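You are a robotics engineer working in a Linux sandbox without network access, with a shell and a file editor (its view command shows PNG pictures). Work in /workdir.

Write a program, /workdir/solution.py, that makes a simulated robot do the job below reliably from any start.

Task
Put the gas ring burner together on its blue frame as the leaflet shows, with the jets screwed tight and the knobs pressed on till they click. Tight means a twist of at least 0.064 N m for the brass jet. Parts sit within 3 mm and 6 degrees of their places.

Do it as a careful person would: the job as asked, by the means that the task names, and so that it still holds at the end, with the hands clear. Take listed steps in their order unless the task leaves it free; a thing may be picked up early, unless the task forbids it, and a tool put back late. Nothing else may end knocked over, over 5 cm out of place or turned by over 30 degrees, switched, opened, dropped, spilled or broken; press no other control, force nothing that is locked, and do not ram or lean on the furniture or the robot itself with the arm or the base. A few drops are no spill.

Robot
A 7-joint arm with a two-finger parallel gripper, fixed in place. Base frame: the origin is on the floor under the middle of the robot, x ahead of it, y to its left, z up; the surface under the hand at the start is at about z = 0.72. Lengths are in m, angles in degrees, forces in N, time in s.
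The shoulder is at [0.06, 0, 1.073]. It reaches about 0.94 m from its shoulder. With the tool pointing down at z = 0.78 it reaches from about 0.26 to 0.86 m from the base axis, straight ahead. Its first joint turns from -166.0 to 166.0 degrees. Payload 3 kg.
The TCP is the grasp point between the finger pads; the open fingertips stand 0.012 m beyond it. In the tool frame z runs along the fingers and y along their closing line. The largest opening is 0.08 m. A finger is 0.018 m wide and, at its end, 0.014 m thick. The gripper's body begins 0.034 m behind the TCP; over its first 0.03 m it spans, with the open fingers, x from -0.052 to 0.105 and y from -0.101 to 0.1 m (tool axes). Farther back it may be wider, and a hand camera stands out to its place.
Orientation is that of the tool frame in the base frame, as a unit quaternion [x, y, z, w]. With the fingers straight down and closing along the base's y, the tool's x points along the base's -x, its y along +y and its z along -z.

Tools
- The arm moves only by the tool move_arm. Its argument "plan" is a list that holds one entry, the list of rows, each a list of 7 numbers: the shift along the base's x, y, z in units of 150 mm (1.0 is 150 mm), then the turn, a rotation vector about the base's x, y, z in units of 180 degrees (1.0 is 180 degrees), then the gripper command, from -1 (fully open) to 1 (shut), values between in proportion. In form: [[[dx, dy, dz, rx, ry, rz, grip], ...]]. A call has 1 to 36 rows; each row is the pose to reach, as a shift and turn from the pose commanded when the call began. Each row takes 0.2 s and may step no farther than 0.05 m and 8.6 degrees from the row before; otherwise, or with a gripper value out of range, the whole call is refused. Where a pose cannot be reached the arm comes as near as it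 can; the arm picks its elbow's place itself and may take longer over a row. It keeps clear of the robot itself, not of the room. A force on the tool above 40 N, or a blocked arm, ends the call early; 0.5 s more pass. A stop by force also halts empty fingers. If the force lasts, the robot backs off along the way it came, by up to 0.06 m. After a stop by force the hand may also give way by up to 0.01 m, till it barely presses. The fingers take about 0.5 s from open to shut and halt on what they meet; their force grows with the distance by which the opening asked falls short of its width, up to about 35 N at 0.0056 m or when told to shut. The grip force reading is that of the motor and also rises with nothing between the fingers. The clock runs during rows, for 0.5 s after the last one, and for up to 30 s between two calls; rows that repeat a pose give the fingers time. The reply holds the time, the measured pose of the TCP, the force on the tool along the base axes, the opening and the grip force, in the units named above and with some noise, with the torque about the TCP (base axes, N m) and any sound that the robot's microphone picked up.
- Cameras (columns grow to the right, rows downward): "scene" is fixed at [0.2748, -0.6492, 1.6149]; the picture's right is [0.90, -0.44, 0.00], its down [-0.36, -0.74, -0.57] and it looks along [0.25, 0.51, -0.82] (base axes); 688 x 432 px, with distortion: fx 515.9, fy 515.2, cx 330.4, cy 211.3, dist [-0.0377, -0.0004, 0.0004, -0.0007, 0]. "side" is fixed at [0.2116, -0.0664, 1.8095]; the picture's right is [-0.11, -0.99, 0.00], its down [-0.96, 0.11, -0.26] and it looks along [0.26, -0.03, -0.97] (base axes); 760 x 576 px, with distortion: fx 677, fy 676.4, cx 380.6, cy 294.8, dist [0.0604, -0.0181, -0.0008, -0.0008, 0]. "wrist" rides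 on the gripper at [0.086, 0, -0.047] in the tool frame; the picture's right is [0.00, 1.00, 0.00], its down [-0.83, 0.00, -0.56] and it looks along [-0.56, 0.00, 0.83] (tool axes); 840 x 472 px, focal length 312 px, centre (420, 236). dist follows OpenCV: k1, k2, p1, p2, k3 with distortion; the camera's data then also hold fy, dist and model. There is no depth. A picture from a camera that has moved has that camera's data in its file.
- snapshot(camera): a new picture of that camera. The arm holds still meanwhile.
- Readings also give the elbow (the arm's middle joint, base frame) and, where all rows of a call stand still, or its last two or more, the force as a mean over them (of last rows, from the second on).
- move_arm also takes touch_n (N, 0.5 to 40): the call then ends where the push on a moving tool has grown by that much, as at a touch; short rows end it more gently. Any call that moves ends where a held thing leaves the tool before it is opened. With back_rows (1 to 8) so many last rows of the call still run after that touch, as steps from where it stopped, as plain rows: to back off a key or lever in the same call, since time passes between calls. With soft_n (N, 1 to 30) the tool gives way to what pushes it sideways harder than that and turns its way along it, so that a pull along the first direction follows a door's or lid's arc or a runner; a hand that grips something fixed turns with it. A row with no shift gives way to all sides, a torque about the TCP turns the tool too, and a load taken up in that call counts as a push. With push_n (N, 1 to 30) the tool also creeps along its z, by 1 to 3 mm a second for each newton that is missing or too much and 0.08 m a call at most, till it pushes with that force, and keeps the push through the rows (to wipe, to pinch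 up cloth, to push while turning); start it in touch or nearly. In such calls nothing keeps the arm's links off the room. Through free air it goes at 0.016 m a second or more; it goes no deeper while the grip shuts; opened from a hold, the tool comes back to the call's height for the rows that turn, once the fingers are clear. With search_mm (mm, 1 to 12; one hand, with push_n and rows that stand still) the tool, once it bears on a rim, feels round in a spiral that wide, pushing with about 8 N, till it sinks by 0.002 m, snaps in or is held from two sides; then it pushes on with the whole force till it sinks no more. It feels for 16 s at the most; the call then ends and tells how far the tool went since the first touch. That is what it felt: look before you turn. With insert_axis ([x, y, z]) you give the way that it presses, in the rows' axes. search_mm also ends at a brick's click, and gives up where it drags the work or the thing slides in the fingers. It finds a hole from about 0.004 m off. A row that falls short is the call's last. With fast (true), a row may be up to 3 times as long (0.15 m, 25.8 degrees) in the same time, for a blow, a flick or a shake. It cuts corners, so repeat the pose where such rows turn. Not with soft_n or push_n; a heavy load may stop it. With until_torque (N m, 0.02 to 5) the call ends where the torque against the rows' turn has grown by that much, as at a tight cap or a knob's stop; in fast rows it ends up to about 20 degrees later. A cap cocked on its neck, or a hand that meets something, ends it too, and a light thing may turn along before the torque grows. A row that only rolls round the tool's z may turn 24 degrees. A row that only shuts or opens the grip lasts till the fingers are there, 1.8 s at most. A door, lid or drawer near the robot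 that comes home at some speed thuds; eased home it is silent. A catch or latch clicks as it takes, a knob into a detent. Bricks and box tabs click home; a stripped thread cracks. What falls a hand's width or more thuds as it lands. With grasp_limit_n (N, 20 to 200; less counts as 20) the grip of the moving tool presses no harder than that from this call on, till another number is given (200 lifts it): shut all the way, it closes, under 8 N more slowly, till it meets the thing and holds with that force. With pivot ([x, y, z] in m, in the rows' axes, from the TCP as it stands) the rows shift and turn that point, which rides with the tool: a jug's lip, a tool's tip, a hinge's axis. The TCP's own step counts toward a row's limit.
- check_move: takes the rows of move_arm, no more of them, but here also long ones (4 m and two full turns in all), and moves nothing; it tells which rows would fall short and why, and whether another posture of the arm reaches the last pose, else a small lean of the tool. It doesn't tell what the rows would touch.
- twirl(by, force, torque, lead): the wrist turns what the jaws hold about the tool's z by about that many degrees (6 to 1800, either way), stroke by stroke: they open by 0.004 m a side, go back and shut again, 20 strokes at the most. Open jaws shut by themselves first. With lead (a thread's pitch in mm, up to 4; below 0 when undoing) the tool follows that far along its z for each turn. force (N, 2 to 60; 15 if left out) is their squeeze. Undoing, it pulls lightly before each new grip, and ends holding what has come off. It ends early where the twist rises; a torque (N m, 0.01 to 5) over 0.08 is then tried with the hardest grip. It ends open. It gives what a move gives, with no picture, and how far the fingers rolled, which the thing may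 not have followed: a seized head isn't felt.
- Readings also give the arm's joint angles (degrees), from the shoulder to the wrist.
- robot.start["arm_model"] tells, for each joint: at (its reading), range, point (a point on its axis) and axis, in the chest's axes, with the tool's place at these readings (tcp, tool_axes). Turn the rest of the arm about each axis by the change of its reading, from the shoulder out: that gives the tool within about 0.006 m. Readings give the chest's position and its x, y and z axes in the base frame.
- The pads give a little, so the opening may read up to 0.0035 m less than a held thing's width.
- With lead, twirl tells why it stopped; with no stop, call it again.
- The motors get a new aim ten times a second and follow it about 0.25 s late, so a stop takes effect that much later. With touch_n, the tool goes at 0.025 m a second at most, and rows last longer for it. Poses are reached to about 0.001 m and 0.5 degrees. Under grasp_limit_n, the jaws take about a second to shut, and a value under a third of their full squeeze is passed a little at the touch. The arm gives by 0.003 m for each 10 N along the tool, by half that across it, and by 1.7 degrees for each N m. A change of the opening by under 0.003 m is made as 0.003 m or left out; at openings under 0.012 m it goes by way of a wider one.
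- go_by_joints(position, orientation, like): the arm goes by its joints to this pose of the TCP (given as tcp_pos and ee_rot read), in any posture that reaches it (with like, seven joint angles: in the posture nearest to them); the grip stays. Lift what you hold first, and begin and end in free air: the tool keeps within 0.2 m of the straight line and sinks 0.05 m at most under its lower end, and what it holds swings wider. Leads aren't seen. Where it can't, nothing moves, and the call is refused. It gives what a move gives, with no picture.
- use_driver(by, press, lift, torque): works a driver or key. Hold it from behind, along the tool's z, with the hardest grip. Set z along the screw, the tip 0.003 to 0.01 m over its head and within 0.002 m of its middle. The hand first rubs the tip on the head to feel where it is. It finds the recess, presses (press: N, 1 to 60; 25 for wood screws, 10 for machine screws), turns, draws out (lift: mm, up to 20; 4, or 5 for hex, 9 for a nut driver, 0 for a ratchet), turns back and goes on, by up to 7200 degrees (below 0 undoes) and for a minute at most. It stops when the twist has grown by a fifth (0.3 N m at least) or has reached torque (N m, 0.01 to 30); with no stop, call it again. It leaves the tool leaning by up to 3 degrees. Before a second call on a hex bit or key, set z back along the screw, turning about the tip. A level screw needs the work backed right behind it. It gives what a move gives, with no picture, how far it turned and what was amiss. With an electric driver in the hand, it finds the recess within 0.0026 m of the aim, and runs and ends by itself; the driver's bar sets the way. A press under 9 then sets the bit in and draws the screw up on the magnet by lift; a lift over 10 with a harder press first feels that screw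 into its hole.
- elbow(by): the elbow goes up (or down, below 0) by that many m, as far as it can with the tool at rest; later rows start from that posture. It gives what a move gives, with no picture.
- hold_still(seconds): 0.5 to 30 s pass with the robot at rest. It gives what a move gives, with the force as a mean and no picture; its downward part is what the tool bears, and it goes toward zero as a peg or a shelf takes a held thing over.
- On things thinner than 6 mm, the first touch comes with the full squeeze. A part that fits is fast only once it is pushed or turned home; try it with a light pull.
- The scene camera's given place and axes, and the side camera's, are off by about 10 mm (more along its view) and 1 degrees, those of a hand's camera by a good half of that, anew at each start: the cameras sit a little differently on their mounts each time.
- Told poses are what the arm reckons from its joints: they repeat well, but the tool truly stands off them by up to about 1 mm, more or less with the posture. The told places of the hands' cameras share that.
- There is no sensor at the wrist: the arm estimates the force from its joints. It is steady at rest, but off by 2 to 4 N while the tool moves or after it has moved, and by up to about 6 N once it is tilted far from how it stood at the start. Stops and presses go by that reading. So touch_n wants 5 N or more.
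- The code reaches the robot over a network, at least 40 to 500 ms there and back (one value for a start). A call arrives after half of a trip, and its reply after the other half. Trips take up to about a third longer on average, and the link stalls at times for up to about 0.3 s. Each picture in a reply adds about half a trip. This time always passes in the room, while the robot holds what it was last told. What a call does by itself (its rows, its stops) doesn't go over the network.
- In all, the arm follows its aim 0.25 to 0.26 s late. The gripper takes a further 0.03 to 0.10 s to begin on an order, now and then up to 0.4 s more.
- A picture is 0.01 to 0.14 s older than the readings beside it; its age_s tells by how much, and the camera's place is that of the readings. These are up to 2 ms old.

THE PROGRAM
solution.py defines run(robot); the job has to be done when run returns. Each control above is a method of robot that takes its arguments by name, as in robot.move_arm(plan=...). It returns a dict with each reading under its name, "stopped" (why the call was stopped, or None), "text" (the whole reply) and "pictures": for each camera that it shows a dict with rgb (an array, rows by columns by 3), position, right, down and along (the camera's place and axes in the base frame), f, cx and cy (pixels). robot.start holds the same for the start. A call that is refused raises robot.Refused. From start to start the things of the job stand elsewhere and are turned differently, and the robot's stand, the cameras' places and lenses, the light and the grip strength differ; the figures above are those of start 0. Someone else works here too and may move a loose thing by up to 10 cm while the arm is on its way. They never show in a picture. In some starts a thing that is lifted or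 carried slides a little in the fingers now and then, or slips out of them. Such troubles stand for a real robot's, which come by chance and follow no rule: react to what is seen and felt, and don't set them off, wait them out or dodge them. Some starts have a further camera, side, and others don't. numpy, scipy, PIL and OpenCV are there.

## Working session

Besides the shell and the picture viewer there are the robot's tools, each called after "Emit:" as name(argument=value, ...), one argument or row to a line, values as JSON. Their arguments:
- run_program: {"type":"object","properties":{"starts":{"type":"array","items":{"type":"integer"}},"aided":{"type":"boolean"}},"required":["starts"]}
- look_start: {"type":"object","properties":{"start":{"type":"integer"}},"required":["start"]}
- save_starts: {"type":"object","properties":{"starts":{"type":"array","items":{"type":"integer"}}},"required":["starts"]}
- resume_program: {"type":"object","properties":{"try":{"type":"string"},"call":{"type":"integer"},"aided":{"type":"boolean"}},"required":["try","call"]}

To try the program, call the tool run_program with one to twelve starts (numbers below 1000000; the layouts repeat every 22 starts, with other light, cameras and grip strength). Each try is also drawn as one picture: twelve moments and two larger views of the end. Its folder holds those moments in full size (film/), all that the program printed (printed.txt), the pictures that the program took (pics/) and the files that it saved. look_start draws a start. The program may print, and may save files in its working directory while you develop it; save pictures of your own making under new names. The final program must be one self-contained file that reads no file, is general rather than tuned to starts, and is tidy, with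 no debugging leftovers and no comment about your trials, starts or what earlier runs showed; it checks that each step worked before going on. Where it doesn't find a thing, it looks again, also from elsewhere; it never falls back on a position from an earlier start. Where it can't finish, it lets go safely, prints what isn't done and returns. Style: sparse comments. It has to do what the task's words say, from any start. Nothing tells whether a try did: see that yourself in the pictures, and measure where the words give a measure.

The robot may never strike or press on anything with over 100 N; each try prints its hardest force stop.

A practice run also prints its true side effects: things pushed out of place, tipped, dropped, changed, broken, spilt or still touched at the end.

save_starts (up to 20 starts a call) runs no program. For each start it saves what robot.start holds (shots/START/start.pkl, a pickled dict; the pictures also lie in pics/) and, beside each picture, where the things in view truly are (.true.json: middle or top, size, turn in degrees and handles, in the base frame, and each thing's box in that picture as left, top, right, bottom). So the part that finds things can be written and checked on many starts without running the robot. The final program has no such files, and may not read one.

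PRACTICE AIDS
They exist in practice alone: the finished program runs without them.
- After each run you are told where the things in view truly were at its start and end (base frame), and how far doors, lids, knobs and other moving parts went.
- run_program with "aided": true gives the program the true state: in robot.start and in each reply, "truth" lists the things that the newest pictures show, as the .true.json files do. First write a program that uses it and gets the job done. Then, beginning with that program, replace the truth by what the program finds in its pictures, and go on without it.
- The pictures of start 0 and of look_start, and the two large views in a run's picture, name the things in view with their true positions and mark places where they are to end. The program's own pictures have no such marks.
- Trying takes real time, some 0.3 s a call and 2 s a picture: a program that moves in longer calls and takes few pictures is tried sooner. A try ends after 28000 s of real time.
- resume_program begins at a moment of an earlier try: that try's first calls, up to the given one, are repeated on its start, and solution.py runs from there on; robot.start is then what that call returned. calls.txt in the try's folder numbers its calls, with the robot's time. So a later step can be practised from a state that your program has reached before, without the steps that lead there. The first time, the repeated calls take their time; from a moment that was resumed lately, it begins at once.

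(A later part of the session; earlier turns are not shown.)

```bash
cd /workdir && cat src/d_shapes.py src/e_bench.py
```

```text
# ---------------------------------------------------------------- shapes, in mm

class Solid:
    """A box to keep clear of; `radius` swells it sideways and `bore` is the radius of an upright hole."""

    def __init__(self, xs, ys, zs, radius=0, bore=0, pose=Pose()):
        spans = np.array([xs, ys, zs], float) * MM
        self.pose, self.half = pose * Pose(spans.mean(axis=1)), np.ptp(spans, axis=1) / 2
        self.radius, self.bore = radius * MM, bore * MM
        self.reach = norm(self.half) + self.radius

    def distance(self, pts):
        q = self.pose.R.T @ (pts - self.pose.p).T
        x, y, z = np.abs(q) - self.half[:, None]
        side = np.sqrt(np.maximum(x, 0) ** 2 + np.maximum(y, 0) ** 2) + np.minimum(np.maximum(x, y), 0) - self.radius
        if self.bore:
            side = np.maximum(side, self.bore - np.sqrt(q[0] ** 2 + q[1] ** 2))
        return np.sqrt(np.maximum(side, 0) ** 2 + np.maximum(z, 0) ** 2) + np.minimum(np.maximum(side, z), 0)


def drum(radius, zs, at=(0, 0), bore=0):
    return Solid([at[0]] * 2, [at[1]] * 2, zs, radius, bore)


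def skin(xs, ys, zs, spacing):
    """Points on the faces of a box."""
    pts = block(*[np.linspace(a, b, int(abs(b - a) / spacing) + 2) for a, b in (xs, ys, zs)])
    return pts[np.any(np.isclose(pts, pts.min(axis=0)) | np.isclose(pts, pts.max(axis=0)), axis=1)]


def slab(corners, half):
    return np.array([[x, y, z] for x, z in corners for y in (-half, half)]) * MM


CAMERA = Pose([0.0857, 0, -0.0479], Rotation.from_matrix([[0, -0.827, -0.5622], [1, 0, 0], [0, -0.5622, 0.827]]).as_matrix())
PALM = np.vstack([skin((-22, 22), (-102, 102), (-34, -50), 11), skin((-32, 32), (-104, 104), (-58, -110), 16),
                  skin((30, 75), (-8, 8), (-58, -90), 14), skin((-52, -30), (-30, 30), (-44, -100), 14),
                  CAMERA(skin((-15, 15), (-15, 15), (-24, 0), 10)), block([105], [-15, 0, 15], [-58, -70])])
FINGER = np.vstack([skin((-9, 9), (0, 14), (-6, 12), 6), skin((-9.5, 9.5), (3, 19), (-18, -12), 7),
                    skin((-10.5, 10.5), (3, 26), (-32, -25), 8)])


def finger_points(opening):
    one = FINGER + [0, opening / 2, 0]
    return np.vstack([one, one * [1, -1, 1]])


def finger_covers(opening):
    h = opening / MM / 2
    return [cover for s in (-1, 1) for cover in (block([-9, 9.5], [s * h, s * (h + 15)], [-8, 12]),
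                                                 block([-12, 12], [s * (h + 5), s * (h + 28)], [-45, -8]))]


def pad_outline(opening):
    h = opening / MM / 2
    side = slab([(8.83, 9.14), (9.09, -6.33)], h + 9.35)
    rear = slab([(-7.65, -6.33), (9.09, -6.33)], h + 7.96)
    seams = [block([-14, 14], [1 - h, h - 1], [-10, 16]), block([8.8], [-60, 60], [-5.4, -5.6])]
    return Outline([side, rear], "dark", hidden_by=seams)


class Kind:
    """What a thing looks like and what room it takes. Its origin is the middle of its foot."""

    def __init__(self, name, outlines, solids, hulls=None, mounted=None):
        self.name, self.outlines, self.solids, self.mounted = name, outlines, solids, mounted or outlines
        self.hulls = outlines[0].solids if hulls is None else hulls
        self.points = np.vstack(self.hulls)
        self.height = self.points[:, 2].max()
        self.radius = np.hypot(*self.points[:, :2].T).max()


def hoop(inner, outer, zs, n=16):
    """A ring as convex pieces."""
    piece = np.vstack([block([inner, outer], [0], zs) @ rz(a).T for a in (0, 180 / n, 360 / n)])
    return [piece @ rz(360 * k / n).T for k in range(n)]


STUDS = [(0, 0), (0, -63), (0, 63)]
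STEMS = [(-129, -36), (-129, 36)]
SOCKETS = [Pose(R=rz(a)) * Pose([0.1, 0, 0]) for a in (45, -45, 135, -135)]
BOSSES = [lathe((16.8, 0), (16.8, 9), at=(0, y)) for y in (-63, 63)]

JET = Kind("jet", [Outline([lathe((7.8, 0), (7.8, 10), n=6), lathe((6.2, 9), (6.2, 12.5), (3, 17.1), n=16)], "brass")],
           [drum(7.8, (0, 10)), drum(6, (10, 14)), drum(3.5, (14, 17))])
SLEEVE = Kind("air sleeve", [Outline([lathe((12.6, 36.4))], "any"), Outline([lathe((9, 35.6))], "dark"),
                             Outline([lathe((12.4, 0), (12.4, 34))], "any", weight=0.5, hidden_by=[lathe((12.5, 35))])],
              [drum(12.5, (0, 36))], [lathe((12.5, 0), (12.5, 36))])
RING = Kind("outer ring", [Outline([lathe((80.1, 9), (80.1, 24), n=64)] + BOSSES, "dark"),
                           Outline([lathe((46, 9), n=64), lathe((46, 24), n=64)], "light", overlap=True, hidden_by=BOSSES)],
            [drum(80, (0, 24), bore=46)], hoop(46, 80, (9, 24)) + BOSSES)
HEAD = Kind("inner head", [Outline([lathe((28.1, 14.2), (28.1, 24)), lathe((16.1, 0), (16.1, 14.2))], "dark")],
            [drum(28, (0, 24))], mounted=[Outline([lathe((28.1, 14.2), (28.1, 24))], "any")])
SMALL_CROWN = Kind("small crown", [Outline([lathe((23.8, 0), (23.8, 15.2), (21.7, 16.5))], "brass")], [drum(24, (0, 17))],
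                   mounted=[Outline([lathe((23.8, 6), (23.8, 15.2), (21.7, 16.5))], "brass")])


def crown_outlines(low):
    return [Outline([lathe((76.2, low), (76.2, 13.3), (73, 17), n=64)], "brass"),
            Outline([lathe((51.2, low), n=64), lathe((51.2, 13.3), n=64), lathe((54, 17), n=64)], "no brass", overlap=True)]


LARGE_CROWN = Kind("large crown", crown_outlines(0), [drum(76, (0, 17), bore=51)], hoop(51, 76, (0, 17)), crown_outlines(6))
SUPPORT = Kind("pan support", [Outline([slab([(-10, 0), (10, 0), (-10, 80), (10, 76), (6, 80)], 3.85),
                                        slab([(-46, 80), (-46, 74.5), (-10, 64.7), (-10, 80)], 3.85)], "dark")],
               [Solid((-10, 10), (-4, 4), (0, 80)), Solid((-46, -10), (-4, 4), (65, 80))])
KNOB = Kind("knob", [Outline([lathe((15.3, 0), (15.8, 18.6), (13.8, 22))], "red")], [drum(16, (0, 22))])

SOCKET_WALLS = [socket(block([-15.4, 15.4], [-9.4, 9.4], [2, 43])) for socket in SOCKETS]
FRAME = Kind("frame",
             [Outline([lathe((101.7, 18), (101.7, 20.5), n=64), block([-149.3, -109], [-59.3, 59.3], [3, 27.6]),
                       block([-110, -80], [-44.8, 44.8], [18, 20])] + SOCKET_WALLS, "cool", weight=0.1)]
             + [Outline([lathe((8.6, 22), (8.6, 26.5), (7.6, 28), at=at), lathe((2.8, 28), (2.8, 35), (2.1, 36), at=at, n=16)],
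                        "warm") for at in STUDS]
             + [Outline([lathe((9, 30.8), (9, 34.1), at=at), lathe((3.5, 34), (3.5, 45), (2.8, 46), at=at, n=16)], "brass")
                for at in STEMS]
             + [Outline([socket(block([-10.35, 10.35], [-4.35, 4.35], [41.9]))], "dark") for socket in SOCKETS],
             [drum(102, (0, 22)), Solid((-150, -100), (-60, 60), (0, 32)), Solid((-136, -122), (-92, -60), (0, 24))]
             + [drum(3.5, (0, 46), at) for at in STEMS] + [drum(3, (0, 36), at) for at in STUDS]
             + [Solid((-15.5, 15.5), (-9.5, 9.5), (0, 43), pose=socket) for socket in SOCKETS],
             [lathe((102, 0), (102, 22)), block([-150, -109], [-60, 60], [0, 32]), block([-110, -80], [-45, 45], [0, 20]),
              block([-136, -122], [-93, -60], [8, 24])] + SOCKET_WALLS + [lathe((5, 32), (5, 47), at=at, n=8) for at in STEMS])

SLOTS = [Pose([0, y * MM, 0.008]) for y in (65.5, 21.8, -21.8, -65.5)]
RACK = Kind("rack", [Outline([block([-54.5, 23.8], [-84, 84], [0, 7.7])]
                             + [slot(block([-15.3, 15.3], [-9.5, 9.5], [0, 17.5])) for slot in SLOTS], "warm",
                             hidden_by=[slot(h) for slot in SLOTS for h in SUPPORT.hulls])],
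            [Solid((-55, 24), (-85, 85), (0, 8))] + [Solid((-16, 16), (-10, 10), (0, 19), pose=slot) for slot in SLOTS])
LEAFLET = Kind("leaflet", [Outline([slab([(0, 5), (185, 242.5)], 210.5)], "light")],
               [Solid((0, 200), (-213, 213), (0, 305), pose=Pose([-0.004, 0, 0], ry(38)))])

# The bench, in the axes of the frame as it is found: where the job's parts may lie, and what is to be left alone.
WORKTOP = (-410, 380), (-400, 608)
FIXTURES = [Solid((-900, 900), (606, 900), (-100, 1200)), Solid((378, 900), (-1500, 900), (-100, 1200)),
            Solid((-900, 60), (560, 610), (170, 215)), Solid((-900, 60), (590, 610), (170, 1200)),
            Solid((39, 87), (-560, -389), (0, 28)), Solid((48, 78), (-560, -402), (0, 105)),
            drum(13, (0, 13), (-100, -415)), drum(13, (0, 13), (-29, -415)), drum(44, (0, 28), (-63, -498)),
            Solid((-130, 400), (-1500, -548), (0, 60)), Solid((150, 400), (-1500, -540), (0, 250))]
STRANGERS = [lathe((14, 0), (14, 14), at=(x, -415), n=12) for x in (-100, -29)] + [block([37, 89], [-560, -387], [0, 30])]


class Seat:
    """Where a part belongs, in the frame's axes; it starts to go in `entry` mm higher."""

    def __init__(self, kind, pose, height, entry, turns=range(0, 360, 15)):
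        self.kind, self.pose, self.entry, self.turns = kind, pose.raised(height * MM), entry * MM, turns


SEATS = ([Seat(JET, Pose([x * MM, y * MM, 0]), 28, 8) for x, y in STUDS]
         + [Seat(SLEEVE, Pose([x * MM, y * MM, 0]), 22, 23) for x, y in STUDS]
         + [Seat(RING, Pose(), 49, 9, (0, 180)), Seat(HEAD, Pose(), 49, 9),
            Seat(SMALL_CROWN, Pose(), 67, 6), Seat(LARGE_CROWN, Pose(), 67, 6)]
         + [Seat(SUPPORT, socket, 23, 20, (0,)) for socket in SOCKETS]
         + [Seat(KNOB, Pose([x * MM, y * MM, 0]), 34, 12.3) for x, y in STEMS])
PARTS = Counter(seat.kind for seat in SEATS)
LYING = np.array([[0, 0, 1], [1, 0, 0], [0, 1, 0]], float)


def lying(kind, at, along, side=0):
    """A part on its side with its middle over a point and its top toward `along`."""
    R = rz(along) @ LYING @ rz(side)
    return Pose(at - R[:, 2] * kind.height / 2 - (kind.points @ R[2]).min() * UP, R)


def rests(kind, at):
    """The poses in which a part may be found with its middle over a point."""
    if kind is JET:
        return [lying(kind, at, a) for a in range(0, 360, 45)] + [Pose(at, rz(a)) for a in (0, 20, 40)]
    return [Pose(at)]


def at_rest(kind, pose, top):
    """The pose in which a part comes to rest when it is let go on a level top."""
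    if pose.lean < 35:
        return Pose([*pose.p[:2], top], rz(pose.yaw))
    at = np.r_[pose([0, 0, kind.height / 2])[:2], top]
    return lying(kind, at, heading(pose.R[:, 2]), 180 * (kind is SUPPORT and pose.R[2, 1] < 0))


# ---------------------------------------------------------------- what stands where, and ways round it

class Thing:
    def __init__(self, kind, pose):
        self.kind, self.pose = kind, pose
        self.seat, self.done = None, False

    def hulls(self):
        return [self.pose(h) for h in self.kind.hulls]

    @property
    def middle(self):
        return self.pose([0, 0, self.kind.height / 2])

    @property
    def foot(self):
        return np.r_[self.middle[:2], self.pose(self.kind.points)[:, 2].min()]


class Grasp:
    """The tool's pose in a part's axes, the part's width there and the opening to come with."""

    def __init__(self, hand, width, gap, cost):
        self.hand, self.width, self.gap, self.cost = hand, width * MM, gap * MM, cost


class Bench:
    def __init__(self, arm):
        self.arm, self.chain = arm, arm.chain
        self.frame = self.origin = None
        self.things = []
        self.held = self.in_hand = None
        self.floor = 0.0

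    @property
    def top(self):
        return self.origin.p[2]

    def all(self, kind):
        return [t for t in self.things if t.kind is kind]

    def loose(self, kind=None):
        return [t for t in self.things if t.kind in PARTS and t.seat is None and t is not self.held and kind in (None, t.kind)]

    def mounted(self):
        return [t for t in self.things if t.seat]

    def missing(self):
        return [kind for kind, n in PARTS.items() if len(self.all(kind)) < n]

    def move_frame(self, pose):
        before, self.frame.pose = self.frame.pose, stand([*pose.p[:2], pose.yaw], self.top)
        for thing in self.mounted():
            thing.pose = self.frame.pose * before.inv() * thing.pose

    def distance(self, pts, skip=(), most=0.03):
        """How far each point is from the nearest thing other than the worktop."""
        middle = pts.mean(axis=0)
        reach = np.linalg.norm(pts - middle, axis=1).max() + most
        groups = [(t.pose, t.kind.solids) for t in self.things if t is not self.held and t not in skip]
        nearest = np.full(len(pts), most)
        for pose, solids in groups + [(self.origin, FIXTURES)]:
            centre = (middle - pose.p) @ pose.R
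            near = [s for s in solids if norm(centre - s.pose.p) < reach + s.reach]
            if near:
                own = (pts - pose.p) @ pose.R
                for solid in near:
                    nearest = np.minimum(nearest, solid.distance(own))
        return nearest

    def room(self, hand, opening, skip=(), load=False):
        """The hand's least clearance; the palm, and a carried part, count as 3 mm larger."""
        fingers = hand(finger_points(opening))
        if fingers[:, 2].min() < self.top + 0.8 * MM:
            return -1.0
        bulk = hand(np.vstack([PALM, self.in_hand(self.held.kind.points)]) if load else PALM)
        d = self.distance(np.vstack([fingers, bulk]), skip)
        return min(d[:len(fingers)].min(), d[len(fingers):].min() - 3 * MM, bulk[:, 2].min() - self.top - 3 * MM)

    def posture(self, hand, near=None):
        """Joint angles for a pose, if the arm reaches it with its links clear."""
        q = self.chain.solve(hand, near)
        if q is None or self.origin is None:
            return q
        middles, radii = self.chain.balls(q)
        own = self.origin.inv()(middles)
        gaps = [s.distance(own) for s in FIXTURES] + [own[:, 2]]
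        gaps += [t.kind.solids[0].distance(t.pose.inv()(middles)) for t in self.all(LEAFLET)]
        return q if np.all(np.min(gaps, axis=0) > radii) else None

    def access(self, hand, opening, skip=(), rise=0.09):
        """The least clearance on the way straight down to a pose; below zero if there is no way."""
        least = 1.0
        for h in np.linspace(0, rise, 4):
            least = min(least, self.room(hand.withdrawn(h), opening, skip))
            if least < 1 * MM:
                return -1.0
        q = self.posture(hand)
        if q is None or self.posture(hand.raised(rise), q) is None:
            return -1.0
        return least

    def twist(self, hand):
        """What it costs that the wrist is turned away from the arm's own direction."""
        return abs(wrap(heading(hand.R[:, 1]) - 110 - heading(hand.p - self.chain.shoulder))) / 120

    def plan(self, thing, grasps, goals):
        """The cheapest grasp that can take a part and leave it at one of goals(grasp), and that goal; or None."""
        best, least, rooms = None, np.inf, {}
        for grasp in sorted(grasps, key=lambda g: g.cost + self.twist(thing.pose * g.hand)):
            hand = thing.pose * grasp.hand
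            cost = grasp.cost + self.twist(hand)
            if cost > least - 0.3:
                break
            room = self.access(hand, grasp.gap)
            if room < 0:
                continue
            cost += 0.5 * max(0, 5 - room / MM)
            for extra, goal in goals(grasp):
                if cost + extra >= least:
                    break
                there = goal * grasp.hand
                key = tuple(np.round(np.r_[there.p / MM, 50 * there.R.ravel()]) + 0.0)
                if key not in rooms:
                    rooms[key] = self.access(there, grasp.width + 3 * MM, [thing])
                room = rooms[key]
                total = cost + extra + 0.3 * max(0, 3 - room / MM)
                if room > 0 and total < least:
                    best, least = (grasp, goal, total), total
        return best

    def free_spots(self, thing, most=8):
        """Places on the worktop with room round them and within easy reach, the handiest first."""
        size, frame = thing.kind.radius, self.origin
        spots = frame(block(np.arange(WORKTOP[0][0] + 60 + size / MM, 80, 20), np.arange(-350, 520, 20), [0]))
        free = self.distance(spots + 0.01 * UP, [thing], 0.2) - size
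        headroom = self.distance(spots + 0.04 * UP, [thing], 0.2)
        out = np.linalg.norm((spots - self.chain.shoulder)[:, :2], axis=1)
        way = np.linalg.norm(spots - thing.middle, axis=1) + np.linalg.norm(spots - frame.p, axis=1)
        cost = way + 8 * np.maximum(0, 0.08 - free) + 6 * np.maximum(0, 0.14 - headroom) + 8 * np.maximum(0, abs(out - 0.52) - 0.08)
        if thing.kind is SUPPORT:
            cost += 20 * np.maximum(0, 0.14 - free) + 20 * np.maximum(0, 0.25 - np.linalg.norm(spots - frame.p, axis=1))
        found = []
        for k in np.argsort(cost):
            if len(found) < most and free[k] > 0.025 and 0.38 < out[k] < 0.72 and all(norm(spots[k] - s) > 0.035 for s in found):
                found.append(spots[k])
        return found

    def blockers(self, thing, grasps):
        """The fewest loose parts that would have to go for one of the grasps to have room."""
        near = [t for t in self.loose() if t is not thing and norm(t.middle - thing.middle) < 0.15 + t.kind.radius]
        best, least = [], np.inf
        for grasp in grasps:
            hand = thing.pose * grasp.hand
            room = self.access(hand, grasp.gap, near)
            if room > 2 * MM:
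                those = [t for t in near if self.access(hand, grasp.gap, [o for o in near if o is not t]) < 0]
                cost = sum(2 if t.kind is SUPPORT else 1 for t in those) - min(room, 0.005) / 0.01
                if those and cost < least:
                    best, least = those, cost
        return best

    def leg(self, start, q, goal, openings):
        """Up, across and down from `start` (with the joint angles q) to `goal`, as low as is safe."""
        end = self.posture(goal)
        if end is None:
            return None
        spin = (end[0] - q[0] - q[2] * np.cos(np.radians(q[1]))) - (end[6] - q[6])
        direct = heading((goal.R @ start.R.T)[:, 0] - np.cross(UP, (goal.R @ start.R.T)[:, 1]))
        spin += wrap(direct - spin)

        def room(pose):
            return min(self.room(pose, o, load=bool(self.held)) for o in openings)

        for level in (0.04, 0.07, 0.10, 0.13, 0.16, 0.20, 0.25, 0.31, 0.38):
            a, b = (pose.raised(max(0.0, self.top + level - pose.p[2])) for pose in (start, goal))
            across = swing(a, b, self.chain.shoulder, spin)
            wanted = min(0.015, room(a) - MM, room(b) - MM)
            if wanted < 0.008 and norm(a.p - b.p) + abs(spin) * MM > 0.03:
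                continue
            fine = swing(a, b, self.chain.shoulder, spin, 0.015, 6.0)
            if all(room(p) >= wanted for p in fine) and all(self.posture(p) is not None for p in across[1:-1]):
                up = between(start, a) if a.p[2] > start.p[2] else []
                return up + across + (between(b, goal) if b.p[2] > goal.p[2] else [])
        return None

    def stopovers(self, start, goal):
        """Poses in easy reach, by way of which the hand may get from one awkward pose to another."""
        shoulder = self.chain.shoulder
        for height, out, (here, turned) in itertools.product((0.16, 0.25), (0.55, 0.45), itertools.product((start, goal), repeat=2)):
            bearing = heading(here.p - shoulder)
            place = np.r_[(shoulder + out * rz(bearing)[:, 0])[:2], self.top + height]
            yaw = heading(turned.R[:, 1]) - 90 - heading(turned.p - shoulder)
            yield Pose(place, tool(bearing + yaw))
            yield Pose(place, rz(bearing - heading(turned.p - shoulder)) @ turned.R)

    def route(self, goal, opening=None, roundabout=False):
        start, q = self.arm.pose, self.arm.joints
        openings = {self.arm.opening} if opening is None else {self.arm.opening, opening}
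        path = self.leg(start, q, goal, openings)
        for stopover in self.stopovers(start, goal) if roundabout and not path else ():
            first = self.leg(start, q, stopover, openings)
            second = first and self.leg(stopover, self.posture(stopover), goal, openings)
            if second:
                return first + second
        return path
```

```bash
cd /workdir && cat src/f_eyes.py src/f2_maps.py src/f3_search.py
```

```text
# ---------------------------------------------------------------- measuring with the wrist camera

def nudge(x):
    return Pose(x[:3], rot(x[3:6]))


class Eyes:
    def __init__(self, arm, bench):
        self.arm, self.bench = arm, bench
        self.mount = CAMERA

    def look(self):
        return self.wrist_view(self.arm.robot.snapshot(camera="wrist"))

    def wrist_view(self, reply):
        view = View(reply["pictures"]["wrist"], opening=self.arm.opening)
        view.hand = Pose(self.arm.pose.p, view.told.R @ CAMERA.R.T)
        view.cam = view.hand * self.mount
        return view

    def find_pads(self, view):
        """A first estimate of the camera's seat, from the dark pads on the light fingers."""
        h = view.opening / MM / 2
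        dark = np.vstack([block([9], [h + 2, h + 5, h + 8], [-4, 0, 4, 8]), block([-6, 0, 6], [h + 3, h + 6.5], [-6.3])])
        light = np.vstack([block([9.2], [h + 10.5, h + 12.5], [-4, 0, 4]), block([-6, 0, 6], [h + 9.5], [-8.5])])
        steps = np.arange(-24, 25, 1.5)
        shifts = block(steps, steps[6:-6], steps)
        level = np.log(view.channel("light") + 0.03)
        dark, light = (view.sample(level, view.project(np.vstack([p, p * [1, -1, 1]]) - shifts[:, None], CAMERA))
                       for p in (dark, light))
        shift = shifts[np.argmax(light.mean(axis=1) - dark.mean(axis=1) - dark.std(axis=1))]
        fit = Fit(lambda x: [(view, CAMERA * nudge(x), [pad_outline(view.opening)], [])],
                  [*CAMERA.R.T @ shift, 0, 0, 0], [0.01] * 3 + [0.7] * 3, (5, 3, 2, 2))
        if fit.share > 0.6:
            self.mount = CAMERA * nudge(fit.x)
        return fit.share > 0.6

    def covers(self, view, thing=None):
        """Solids that may hide some of a thing: the fingers, what they hold and what stands before it."""
        bench, out = self.bench, []
        if view.hand is not None:
            out += [view.hand(c) for c in finger_covers(view.opening)]
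            if bench.held and bench.held is not thing:
                out += [(view.hand * bench.in_hand)(h) for h in bench.held.kind.hulls]
        if thing is None or thing is bench.held:
            return out
        eye = view.cam.p
        for other in bench.things:
            if other in (thing, bench.held) or other.kind in (FRAME, RACK, LEAFLET):
                continue
            for solid in other.hulls():
                ahead = ((solid - eye) @ view.cam.R[:, 2]).min() > 0.02
                before = norm((solid.mean(axis=0) - eye)[:2]) < norm((thing.middle - eye)[:2])
                above = solid[:, 2].min() > thing.middle[2] - 2 * MM
                alike = other.kind.outlines[0].channel == thing.kind.outlines[0].channel
                if ahead and (before or above or alike or thing.kind in (FRAME, RACK, LEAFLET)) \
                        and norm(other.middle - thing.middle) < 0.1 + thing.kind.radius + other.kind.radius:
                    out.append(solid)
        return out

    def calibrate(self, views, pad_views):
        """Fits the camera's seat on the hand and the frame's place together."""
        frame, mount = self.bench.frame, self.mount
        covers = [self.covers(v, frame) for v in views]

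        def scene(x):
            seat, pose = mount * nudge(x), stand(x[6:], x[9])
            outlines = [o.moved(pose) for o in FRAME.outlines]
            return [(v, v.hand * seat, outlines, c) for v, c in zip(views, covers)] + \
                   [(v, seat, [pad_outline(v.opening)], []) for v in pad_views]

        fit = Fit(scene, [0] * 6 + [*frame.pose.p[:2], frame.pose.yaw, self.bench.top],
                  [0.003] * 3 + [1] * 3 + [0.005, 0.005, 2, 0.001], (8, 6, 4, 3, 2, 2))
        if fit.share > 0.6:
            self.mount = mount * nudge(fit.x)
            frame.pose = self.bench.origin = stand(fit.x[6:], fit.x[9])
        return fit

    def measure(self, thing, views, guess=None, spread=(4, 4, 0, 0, 0, 10), reaches=(10, 6, 4, 2, 2),
                outlines=None):
        """Fits a thing's pose; `spread` is the doubt in mm and degrees, along and about the base's axes."""
        guess, outlines = guess or thing.pose, outlines or thing.kind.outlines
        middle = guess([0, 0, thing.kind.height / 2])
        covers = [self.covers(v, thing) for v in views]

        def place(x):
            return Pose(middle) * nudge(x) * Pose(-middle) * guess

        def scene(x):
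            moved = [o.moved(place(x)) for o in outlines]
            return [(v, v.cam, moved, c) for v, c in zip(views, covers)]

        fit = Fit(scene, np.zeros(6), np.multiply(spread, [MM] * 3 + [1] * 3), reaches)
        fit.pose = place(fit.x)
        return fit

    def track_frame(self, views):
        """The frame stands loose, and creeps as it is worked on. True if it was seen."""
        frame = self.bench.frame
        near, far = (self.measure(frame, views, spread=(mm, mm, 0, 0, 0, mm / 3), reaches=reaches)
                     for mm, reaches in ((0.5, (3, 2, 2)), (4, (12, 8, 5, 3, 2, 2))))
        fit = far if far.count > 60 and far.quality > near.quality + 0.05 else near
        if DEBUG: print('  frame', *['%s %.2f/%.2f %d' % (np.round(f.x[[0, 1, 5]] * [1e3, 1e3, 1], 2), f.share, f.error, f.count) for f in (near, far)], 'FAR' if fit is far else '')
        if fit.sound:
            self.bench.move_frame(fit.pose)
        return fit.sound

    def on_seat(self, thing, views, proud=0.0):
        """Whether the pictures show a part where it belongs, or up to `proud` mm higher."""
        jet = thing.kind is JET
        guesses = [thing.pose.raised(proud / 2 * MM) * Pose(R=rz(a)) for a in ((0, 20, 40) if jet else (0,))]
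        fit = max((self.measure(thing, views, guess, (0.7, 0.7, 1.5 + proud / 2, 0, 0, 15 * jet), (7, 4, 3, 2), thing.kind.mounted)
                   for guess in guesses), key=lambda f: f.quality)
        if DEBUG: print('  placed', thing.kind.name, np.round(fit.x[:3] / MM, 1), '%.2f %d' % (fit.share, fit.count), self.arm.robot.versus(thing.kind, thing.pose, views[0]))
        return fit.share > 0.5 and fit.count >= 12 and norm(fit.x[:3]) < (2.5 + proud / 2) * MM

    def measure_held(self, view, along, across, turn):
        """Fits how the held part sits between the pads; it may have sunk by about `along` mm."""
        bench = self.bench
        outlines, covers = bench.held.kind.outlines, finger_covers(view.opening)
        plumb = Pose(R=ry(-np.degrees(np.arcsin(view.hand.R[2, 0]))))

        def place(x):
            return plumb * nudge(x) * plumb.inv() * bench.in_hand

        def scene(x):
            return [(view, self.mount, [o.moved(place(x)) for o in outlines], covers)]

        fit = Fit(scene, np.zeros(6), [across * MM, 0.2 * MM, along * MM, turn / 5, turn, 0.5], (14, 9, 6, 4, 2, 2))
        fit.pose = place(fit.x)
        return fit

    def sight(self, view, thing):
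        """How large a thing is in a picture, counting only what is not hidden."""
        pts = thing.pose(thing.kind.points[::3])
        if ((pts - view.cam.p) @ view.cam.R[:, 2]).min() < 0.02:
            return 0.0
        uv = view.project(pts)
        seen = view.inside(uv)
        for cover in self.covers(view, thing) if seen.any() else []:
            seen &= outside_by(hull(view.project(cover)), uv) > 0
        return float(seen.mean() > 0.35) * seen.mean() / norm(thing.middle - view.cam.p)

    def settle(self, thing, views, guesses=None, doubt=6, turn=True):
        """The best fit of a thing that rests near one of the guessed poses."""
        kind = thing.kind
        sights = [self.sight(v, thing) for v in views]
        views = [views[k] for k in np.argsort(sights)[:-5:-1] if sights[k] > 0]
        if not views:
            return Fit(lambda x: [], [0], [0])
        reach = float(np.clip(doubt * MM * views[0].focal[0] / norm(thing.middle - views[0].cam.p), 4, 14))
        reaches = reach, max(3, 0.6 * reach), 3, 2, 2
        fits = []
        for guess in guesses or [thing.pose]:
            turns = kind in (JET, SUPPORT, RACK) or 20 < guess.lean < 160
            fits.append(self.measure(thing, views, guess, (doubt, doubt, 0, 0, 0, 20 * turns), reaches))
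        best = max(fits, key=lambda f: f.quality)
        if kind is RING and best.sound and turn:
            best = self.measure(thing, views, self.turn_bosses(best.pose, views), (2, 2, 0, 0, 0, 3), (3, 2, 2))
        return best

    def turn_bosses(self, pose, views):
        """The ring's pose, turned to where its two bosses darken the gap under it."""
        turns = np.arange(0, 180, 2.0)
        rims = np.vstack([lathe((15.2, 1.5), at=(0, y), n=48) for y in (-63, 63)])
        pts = np.array([pose(rims @ rz(a).T) for a in turns])
        total = count = 0
        for view in views:
            uv = view.project(pts)
            body = blot(view, [pose(h) for h in hoop(45.5, 80.5, (8.5, 24), 32)] + self.covers(view, self.bench.held))
            seen = view.inside(uv) & (view.sample(body, uv) == 0)
            if seen.sum() > 50:
                level = view.sample(tint(view, "level"), uv)
                total = total + ((level - np.median(level[seen])) * seen).sum(axis=1)
                count = count + seen.sum(axis=1)
        score = total / (count + 10 + 0 * turns)
        if DEBUG: k = np.argmin(score); print('  bosses', turns[k], '%.2f next %.2f n %d' % (score[k], score[abs(wrap(turns - turns[k], 180)) > 25].min(), count[k]))
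        return pose * Pose(R=rz(turns[np.argmin(score)]))

    def find_leaflet(self, views):
        """The leaflet stands somewhere behind the frame; till it is found, all that room is kept clear of."""
        bench = self.bench
        leaflet = bench.all(LEAFLET)[0]
        fits = [self.measure(leaflet, views, bench.origin * Pose([0.132, y, 0]), (12, 12, 0, 0, 0, 3), (16, 8, 4, 2))
                for y in np.arange(-0.16, 0.161, 0.016)]
        best = max(fits, key=lambda f: f.share)
        if DEBUG: print('  leaflet', np.round(sorted(f.share for f in fits)[::-4], 2))
        if best.share > 0.6:
            leaflet.pose = best.pose
            bench.things = [t for t in bench.things if t.kind is not LEAFLET or t is leaflet]


# ---------------------------------------------------------------- searching the worktop

def ramp(x, low, high):
    return np.clip((x - low) / (high - low), 0, 1)


def tint(view, name):
    """How much each pixel looks like a material, from 0 to 1."""
    r, g, b = cv2.split(view.rgb + 0.02)
    if name == "blue":
        return ramp((b - r) / (b + r), 0.08, 0.18)
    if name == "red":
        return ramp((r - g) / (r + g), 0.22, 0.32)
    if name == "brass":
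        return ramp((r - b) / (r + b), 0.12, 0.28) * ramp((r - g) / (r + g), 0.32, 0.24)
    level = np.log(view.channel("light") + 0.02)
    if name == "level":
        return level
    if name == "busy":
        return ramp(np.abs(level - cv2.GaussianBlur(level, (0, 0), 3)), 0.02, 0.1)
    small = cv2.resize(level, None, fx=0.125, fy=0.125, interpolation=cv2.INTER_AREA)
    ground = cv2.resize(median_filter(small, 23), level.shape[::-1])
    return ramp(ground - level, 0.15, 0.5) * ramp(np.abs(r - b) / (r + b), 0.25, 0.15)


def blot(view, solids):
    """A picture that is 1 where the solids are seen."""
    mask = np.zeros(view.size[::-1], np.uint8)
    for solid in solids:
        solid = solid[(solid - view.cam.p) @ view.cam.R[:, 2] > 0.01]
        if len(solid) > 2:
            cv2.fillConvexPoly(mask, cv2.convexHull(np.clip(view.project(solid), -9999, 9999).round().astype(np.int32)), 1)
    return mask


class Chart:
    """A level grid on which pictures from several places are laid over each other."""

    def __init__(self, pose, xs, ys, cell):
        self.cell = cell
        x, y = np.meshgrid(np.arange(*xs, cell), np.arange(*ys, cell), indexing="ij")
        self.points = pose(np.stack([x, y, 0 * x], -1) * MM)

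    def lay(self, views, name, height, hidden):
        """A material's mean over the views, and how many of them see each cell."""
        points, total, count = self.points + height * MM * UP, 0, 0
        for view, mask in zip(views, hidden):
            uv = view.project(points)
            seen = view.inside(uv) & ((points - view.cam.p) @ view.cam.R[:, 2] > 0.02) & (view.sample(mask, uv) == 0)
            total, count = total + view.sample(tint(view, name), uv) * seen, count + seen
        return (total / np.maximum(count, 1)).astype(np.float32), count

    def mean(self, layer, inside, size):
        """The layer's mean over the seen cells of the patch where inside(x, y) holds, round each cell."""
        values, count = layer
        n = int(size / self.cell) + 1
        x, y = np.meshgrid(*[np.arange(-n, n + 1) * self.cell] * 2, indexing="ij")
        patch = inside(x, y).astype(np.float32)
        total, seen = (cv2.filter2D(a, -1, patch / patch.sum(), borderType=cv2.BORDER_CONSTANT)
                       for a in (values, (count > 0).astype(np.float32)))
        return total / np.maximum(seen, 0.05), seen

    def contrast(self, layer, inner, outer, rim):
        """By how much a disc or ring stands out from the band round it."""
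        def band(x, y):
            r = np.hypot(x, y)
            return ((r > outer + 2) & (r < outer + 2 + rim)) | ((r < inner - 2) & (r > inner - 2 - rim))

        within, seen = self.mean(layer, lambda x, y: (np.hypot(x, y) >= inner) & (np.hypot(x, y) <= outer), outer)
        return (within - self.mean(layer, band, outer + rim + 2)[0]) * (seen > 0.5)

    def peaks(self, score, floor, apart, most):
        score, found = score.copy(), []
        while len(found) < most and score.max() > floor:
            at = self.points[np.unravel_index(score.argmax(), score.shape)]
            found.append((at, float(score.max())))
            score[np.linalg.norm(self.points - at, axis=-1) < apart * MM] = floor
        return found


def finger_blots(views):
    return [blot(v, [v.hand(c) for c in finger_covers(v.opening)] if v.hand else []) for v in views]


def spot_frame(views):
    """The middle of the largest blue disc on the worktop, or None."""
    chart = Chart(Pose([0, 0, TABLE]), (-200, 1100), (-1000, 1000), 5)
    scores = [chart.contrast(chart.lay([v], "blue", 22, [m]), 0, 100, 30) for v, m in zip(views, finger_blots(views))]
    found = chart.peaks(np.max(scores, axis=0), 0.35, 100, 1)
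    return found[0][0] if found else None


# Material, height, inner and outer radius of the patch that gives a part away.
PATCHES = {RING: ("dark", 22, 48, 78), LARGE_CROWN: ("brass", 14, 53, 74), HEAD: ("dark", 20, 0, 26),
           SMALL_CROWN: ("brass", 12, 0, 22), KNOB: ("red", 14, 0, 14), JET: ("brass", 7, 0, 6)}


class Search:
    """Finds the parts that the bench does not know yet in a set of pictures."""

    def __init__(self, eyes, views):
        self.eyes, self.bench, self.views = eyes, eyes.bench, views
        self.chart = Chart(self.bench.origin, *WORKTOP, 2)

    def lay(self, name, height):
        known = [h for t in self.bench.things if t is not self.bench.held for h in t.hulls()]
        known += [self.bench.origin(h) for h in STRANGERS]
        return self.chart.lay(self.views, name, height, [blot(v, known + self.eyes.covers(v)) for v in self.views])

    def guesses(self, kind, most):
        """Groups of poses, one group for each spot where such a part may be."""
        chart = self.chart
        if kind is RACK:
            layer, turns = self.lay("brass", 8), np.arange(0, 180, 10)

            def board(turn, grown):
                c, s = np.cos(np.radians(turn)), np.sin(np.radians(turn))
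                return chart.mean(layer, lambda x, y: (abs(c * x + s * y) < 38 + grown) & (abs(c * y - s * x) < 83 + grown), 110)

            scores = np.array([(2.7 * board(a, 0)[0] - 2.4 * board(a, 10)[0]) * (board(a, 0)[1] > 0.4) for a in turns])
            for at, _ in chart.peaks(scores.max(axis=0), 0.25, 60, most):
                cell = np.unravel_index(np.linalg.norm(chart.points - at, axis=-1).argmin(), scores.shape[1:])
                yaw = self.bench.origin.yaw + turns[scores[:, cell[0], cell[1]].argmax()]
                yield [Pose(at, rz(yaw + a)) * Pose([0.0153, 0, 0]) for a in (0, 180)]
        elif kind is SLEEVE:
            layer = self.lay("level", 36)
            rim, seen = chart.mean(layer, lambda x, y: abs(np.hypot(x, y) - 10.8) < 1.5, 13)
            hole, seen_hole = chart.mean(layer, lambda x, y: np.hypot(x, y) < 7, 8)
            for at, _ in chart.peaks((rim - hole) * (seen > 0.7) * (seen_hole > 0.7), 0.25, 20, most):
                yield [Pose(at)]
        else:
            name, height, inner, outer = PATCHES[kind]
            for at, _ in chart.peaks(chart.contrast(self.lay(name, height), inner, outer, 8), 0.12, 1.5 * outer + 5, most):
                yield rests(kind, at)

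    def find(self, kind, wanted):
        bench, found = self.bench, []
        for poses in self.guesses(kind, wanted + 3):
            thing = Thing(kind, poses[0])
            fit = self.eyes.settle(thing, self.views, poses)
            if DEBUG and fit.share > .45: print('  found', kind.name, np.round(fit.pose.p, 3), '%.0f share %.2f n %d err %.2f' % (fit.pose.yaw, fit.share, fit.count, fit.error), fit.sound)
            if fit.sound:
                thing.pose = fit.pose
                found.append((fit.quality, thing))
        for _, thing in sorted(found, key=lambda f: -f[0]):
            if len(bench.all(kind)) < PARTS.get(kind, 1) and all(norm(t.middle - thing.middle) > 0.012 for t in bench.all(kind)):
                bench.things.append(thing)

    def find_supports(self):
        bench = self.bench
        known = bench.all(SUPPORT)
        fresh = [Thing(SUPPORT, rack.pose * slot) for rack in bench.all(RACK) for slot in SLOTS]
        fresh = [t for t in fresh if all(norm(t.middle - other.middle) > 0.012 for other in known)]
        bench.things += fresh
        fits = [self.eyes.settle(thing, self.views, doubt=3) for thing in fresh]
        for thing, fit in sorted(zip(fresh, fits), key=lambda pair: pair[1].quality):
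            if DEBUG: print('  found support', np.round(fit.pose.p, 3), '%.0f share %.2f n %d err %.2f' % (fit.pose.yaw, fit.share, fit.count, fit.error), fit.sound)
            thing.pose = fit.pose
            if not fit.sound or len(bench.all(SUPPORT)) > 4:
                bench.things.remove(thing)

    def run(self):
        """True if all parts are known afterwards."""
        bench = self.bench
        for kind in (RING, LARGE_CROWN, RACK, SUPPORT, HEAD, SMALL_CROWN, KNOB, SLEEVE, JET):
            wanted = PARTS.get(kind, 1) - len(bench.all(kind))
            if wanted and kind is SUPPORT:
                self.find_supports()
            elif wanted:
                self.find(kind, wanted)
        return not bench.missing()
```

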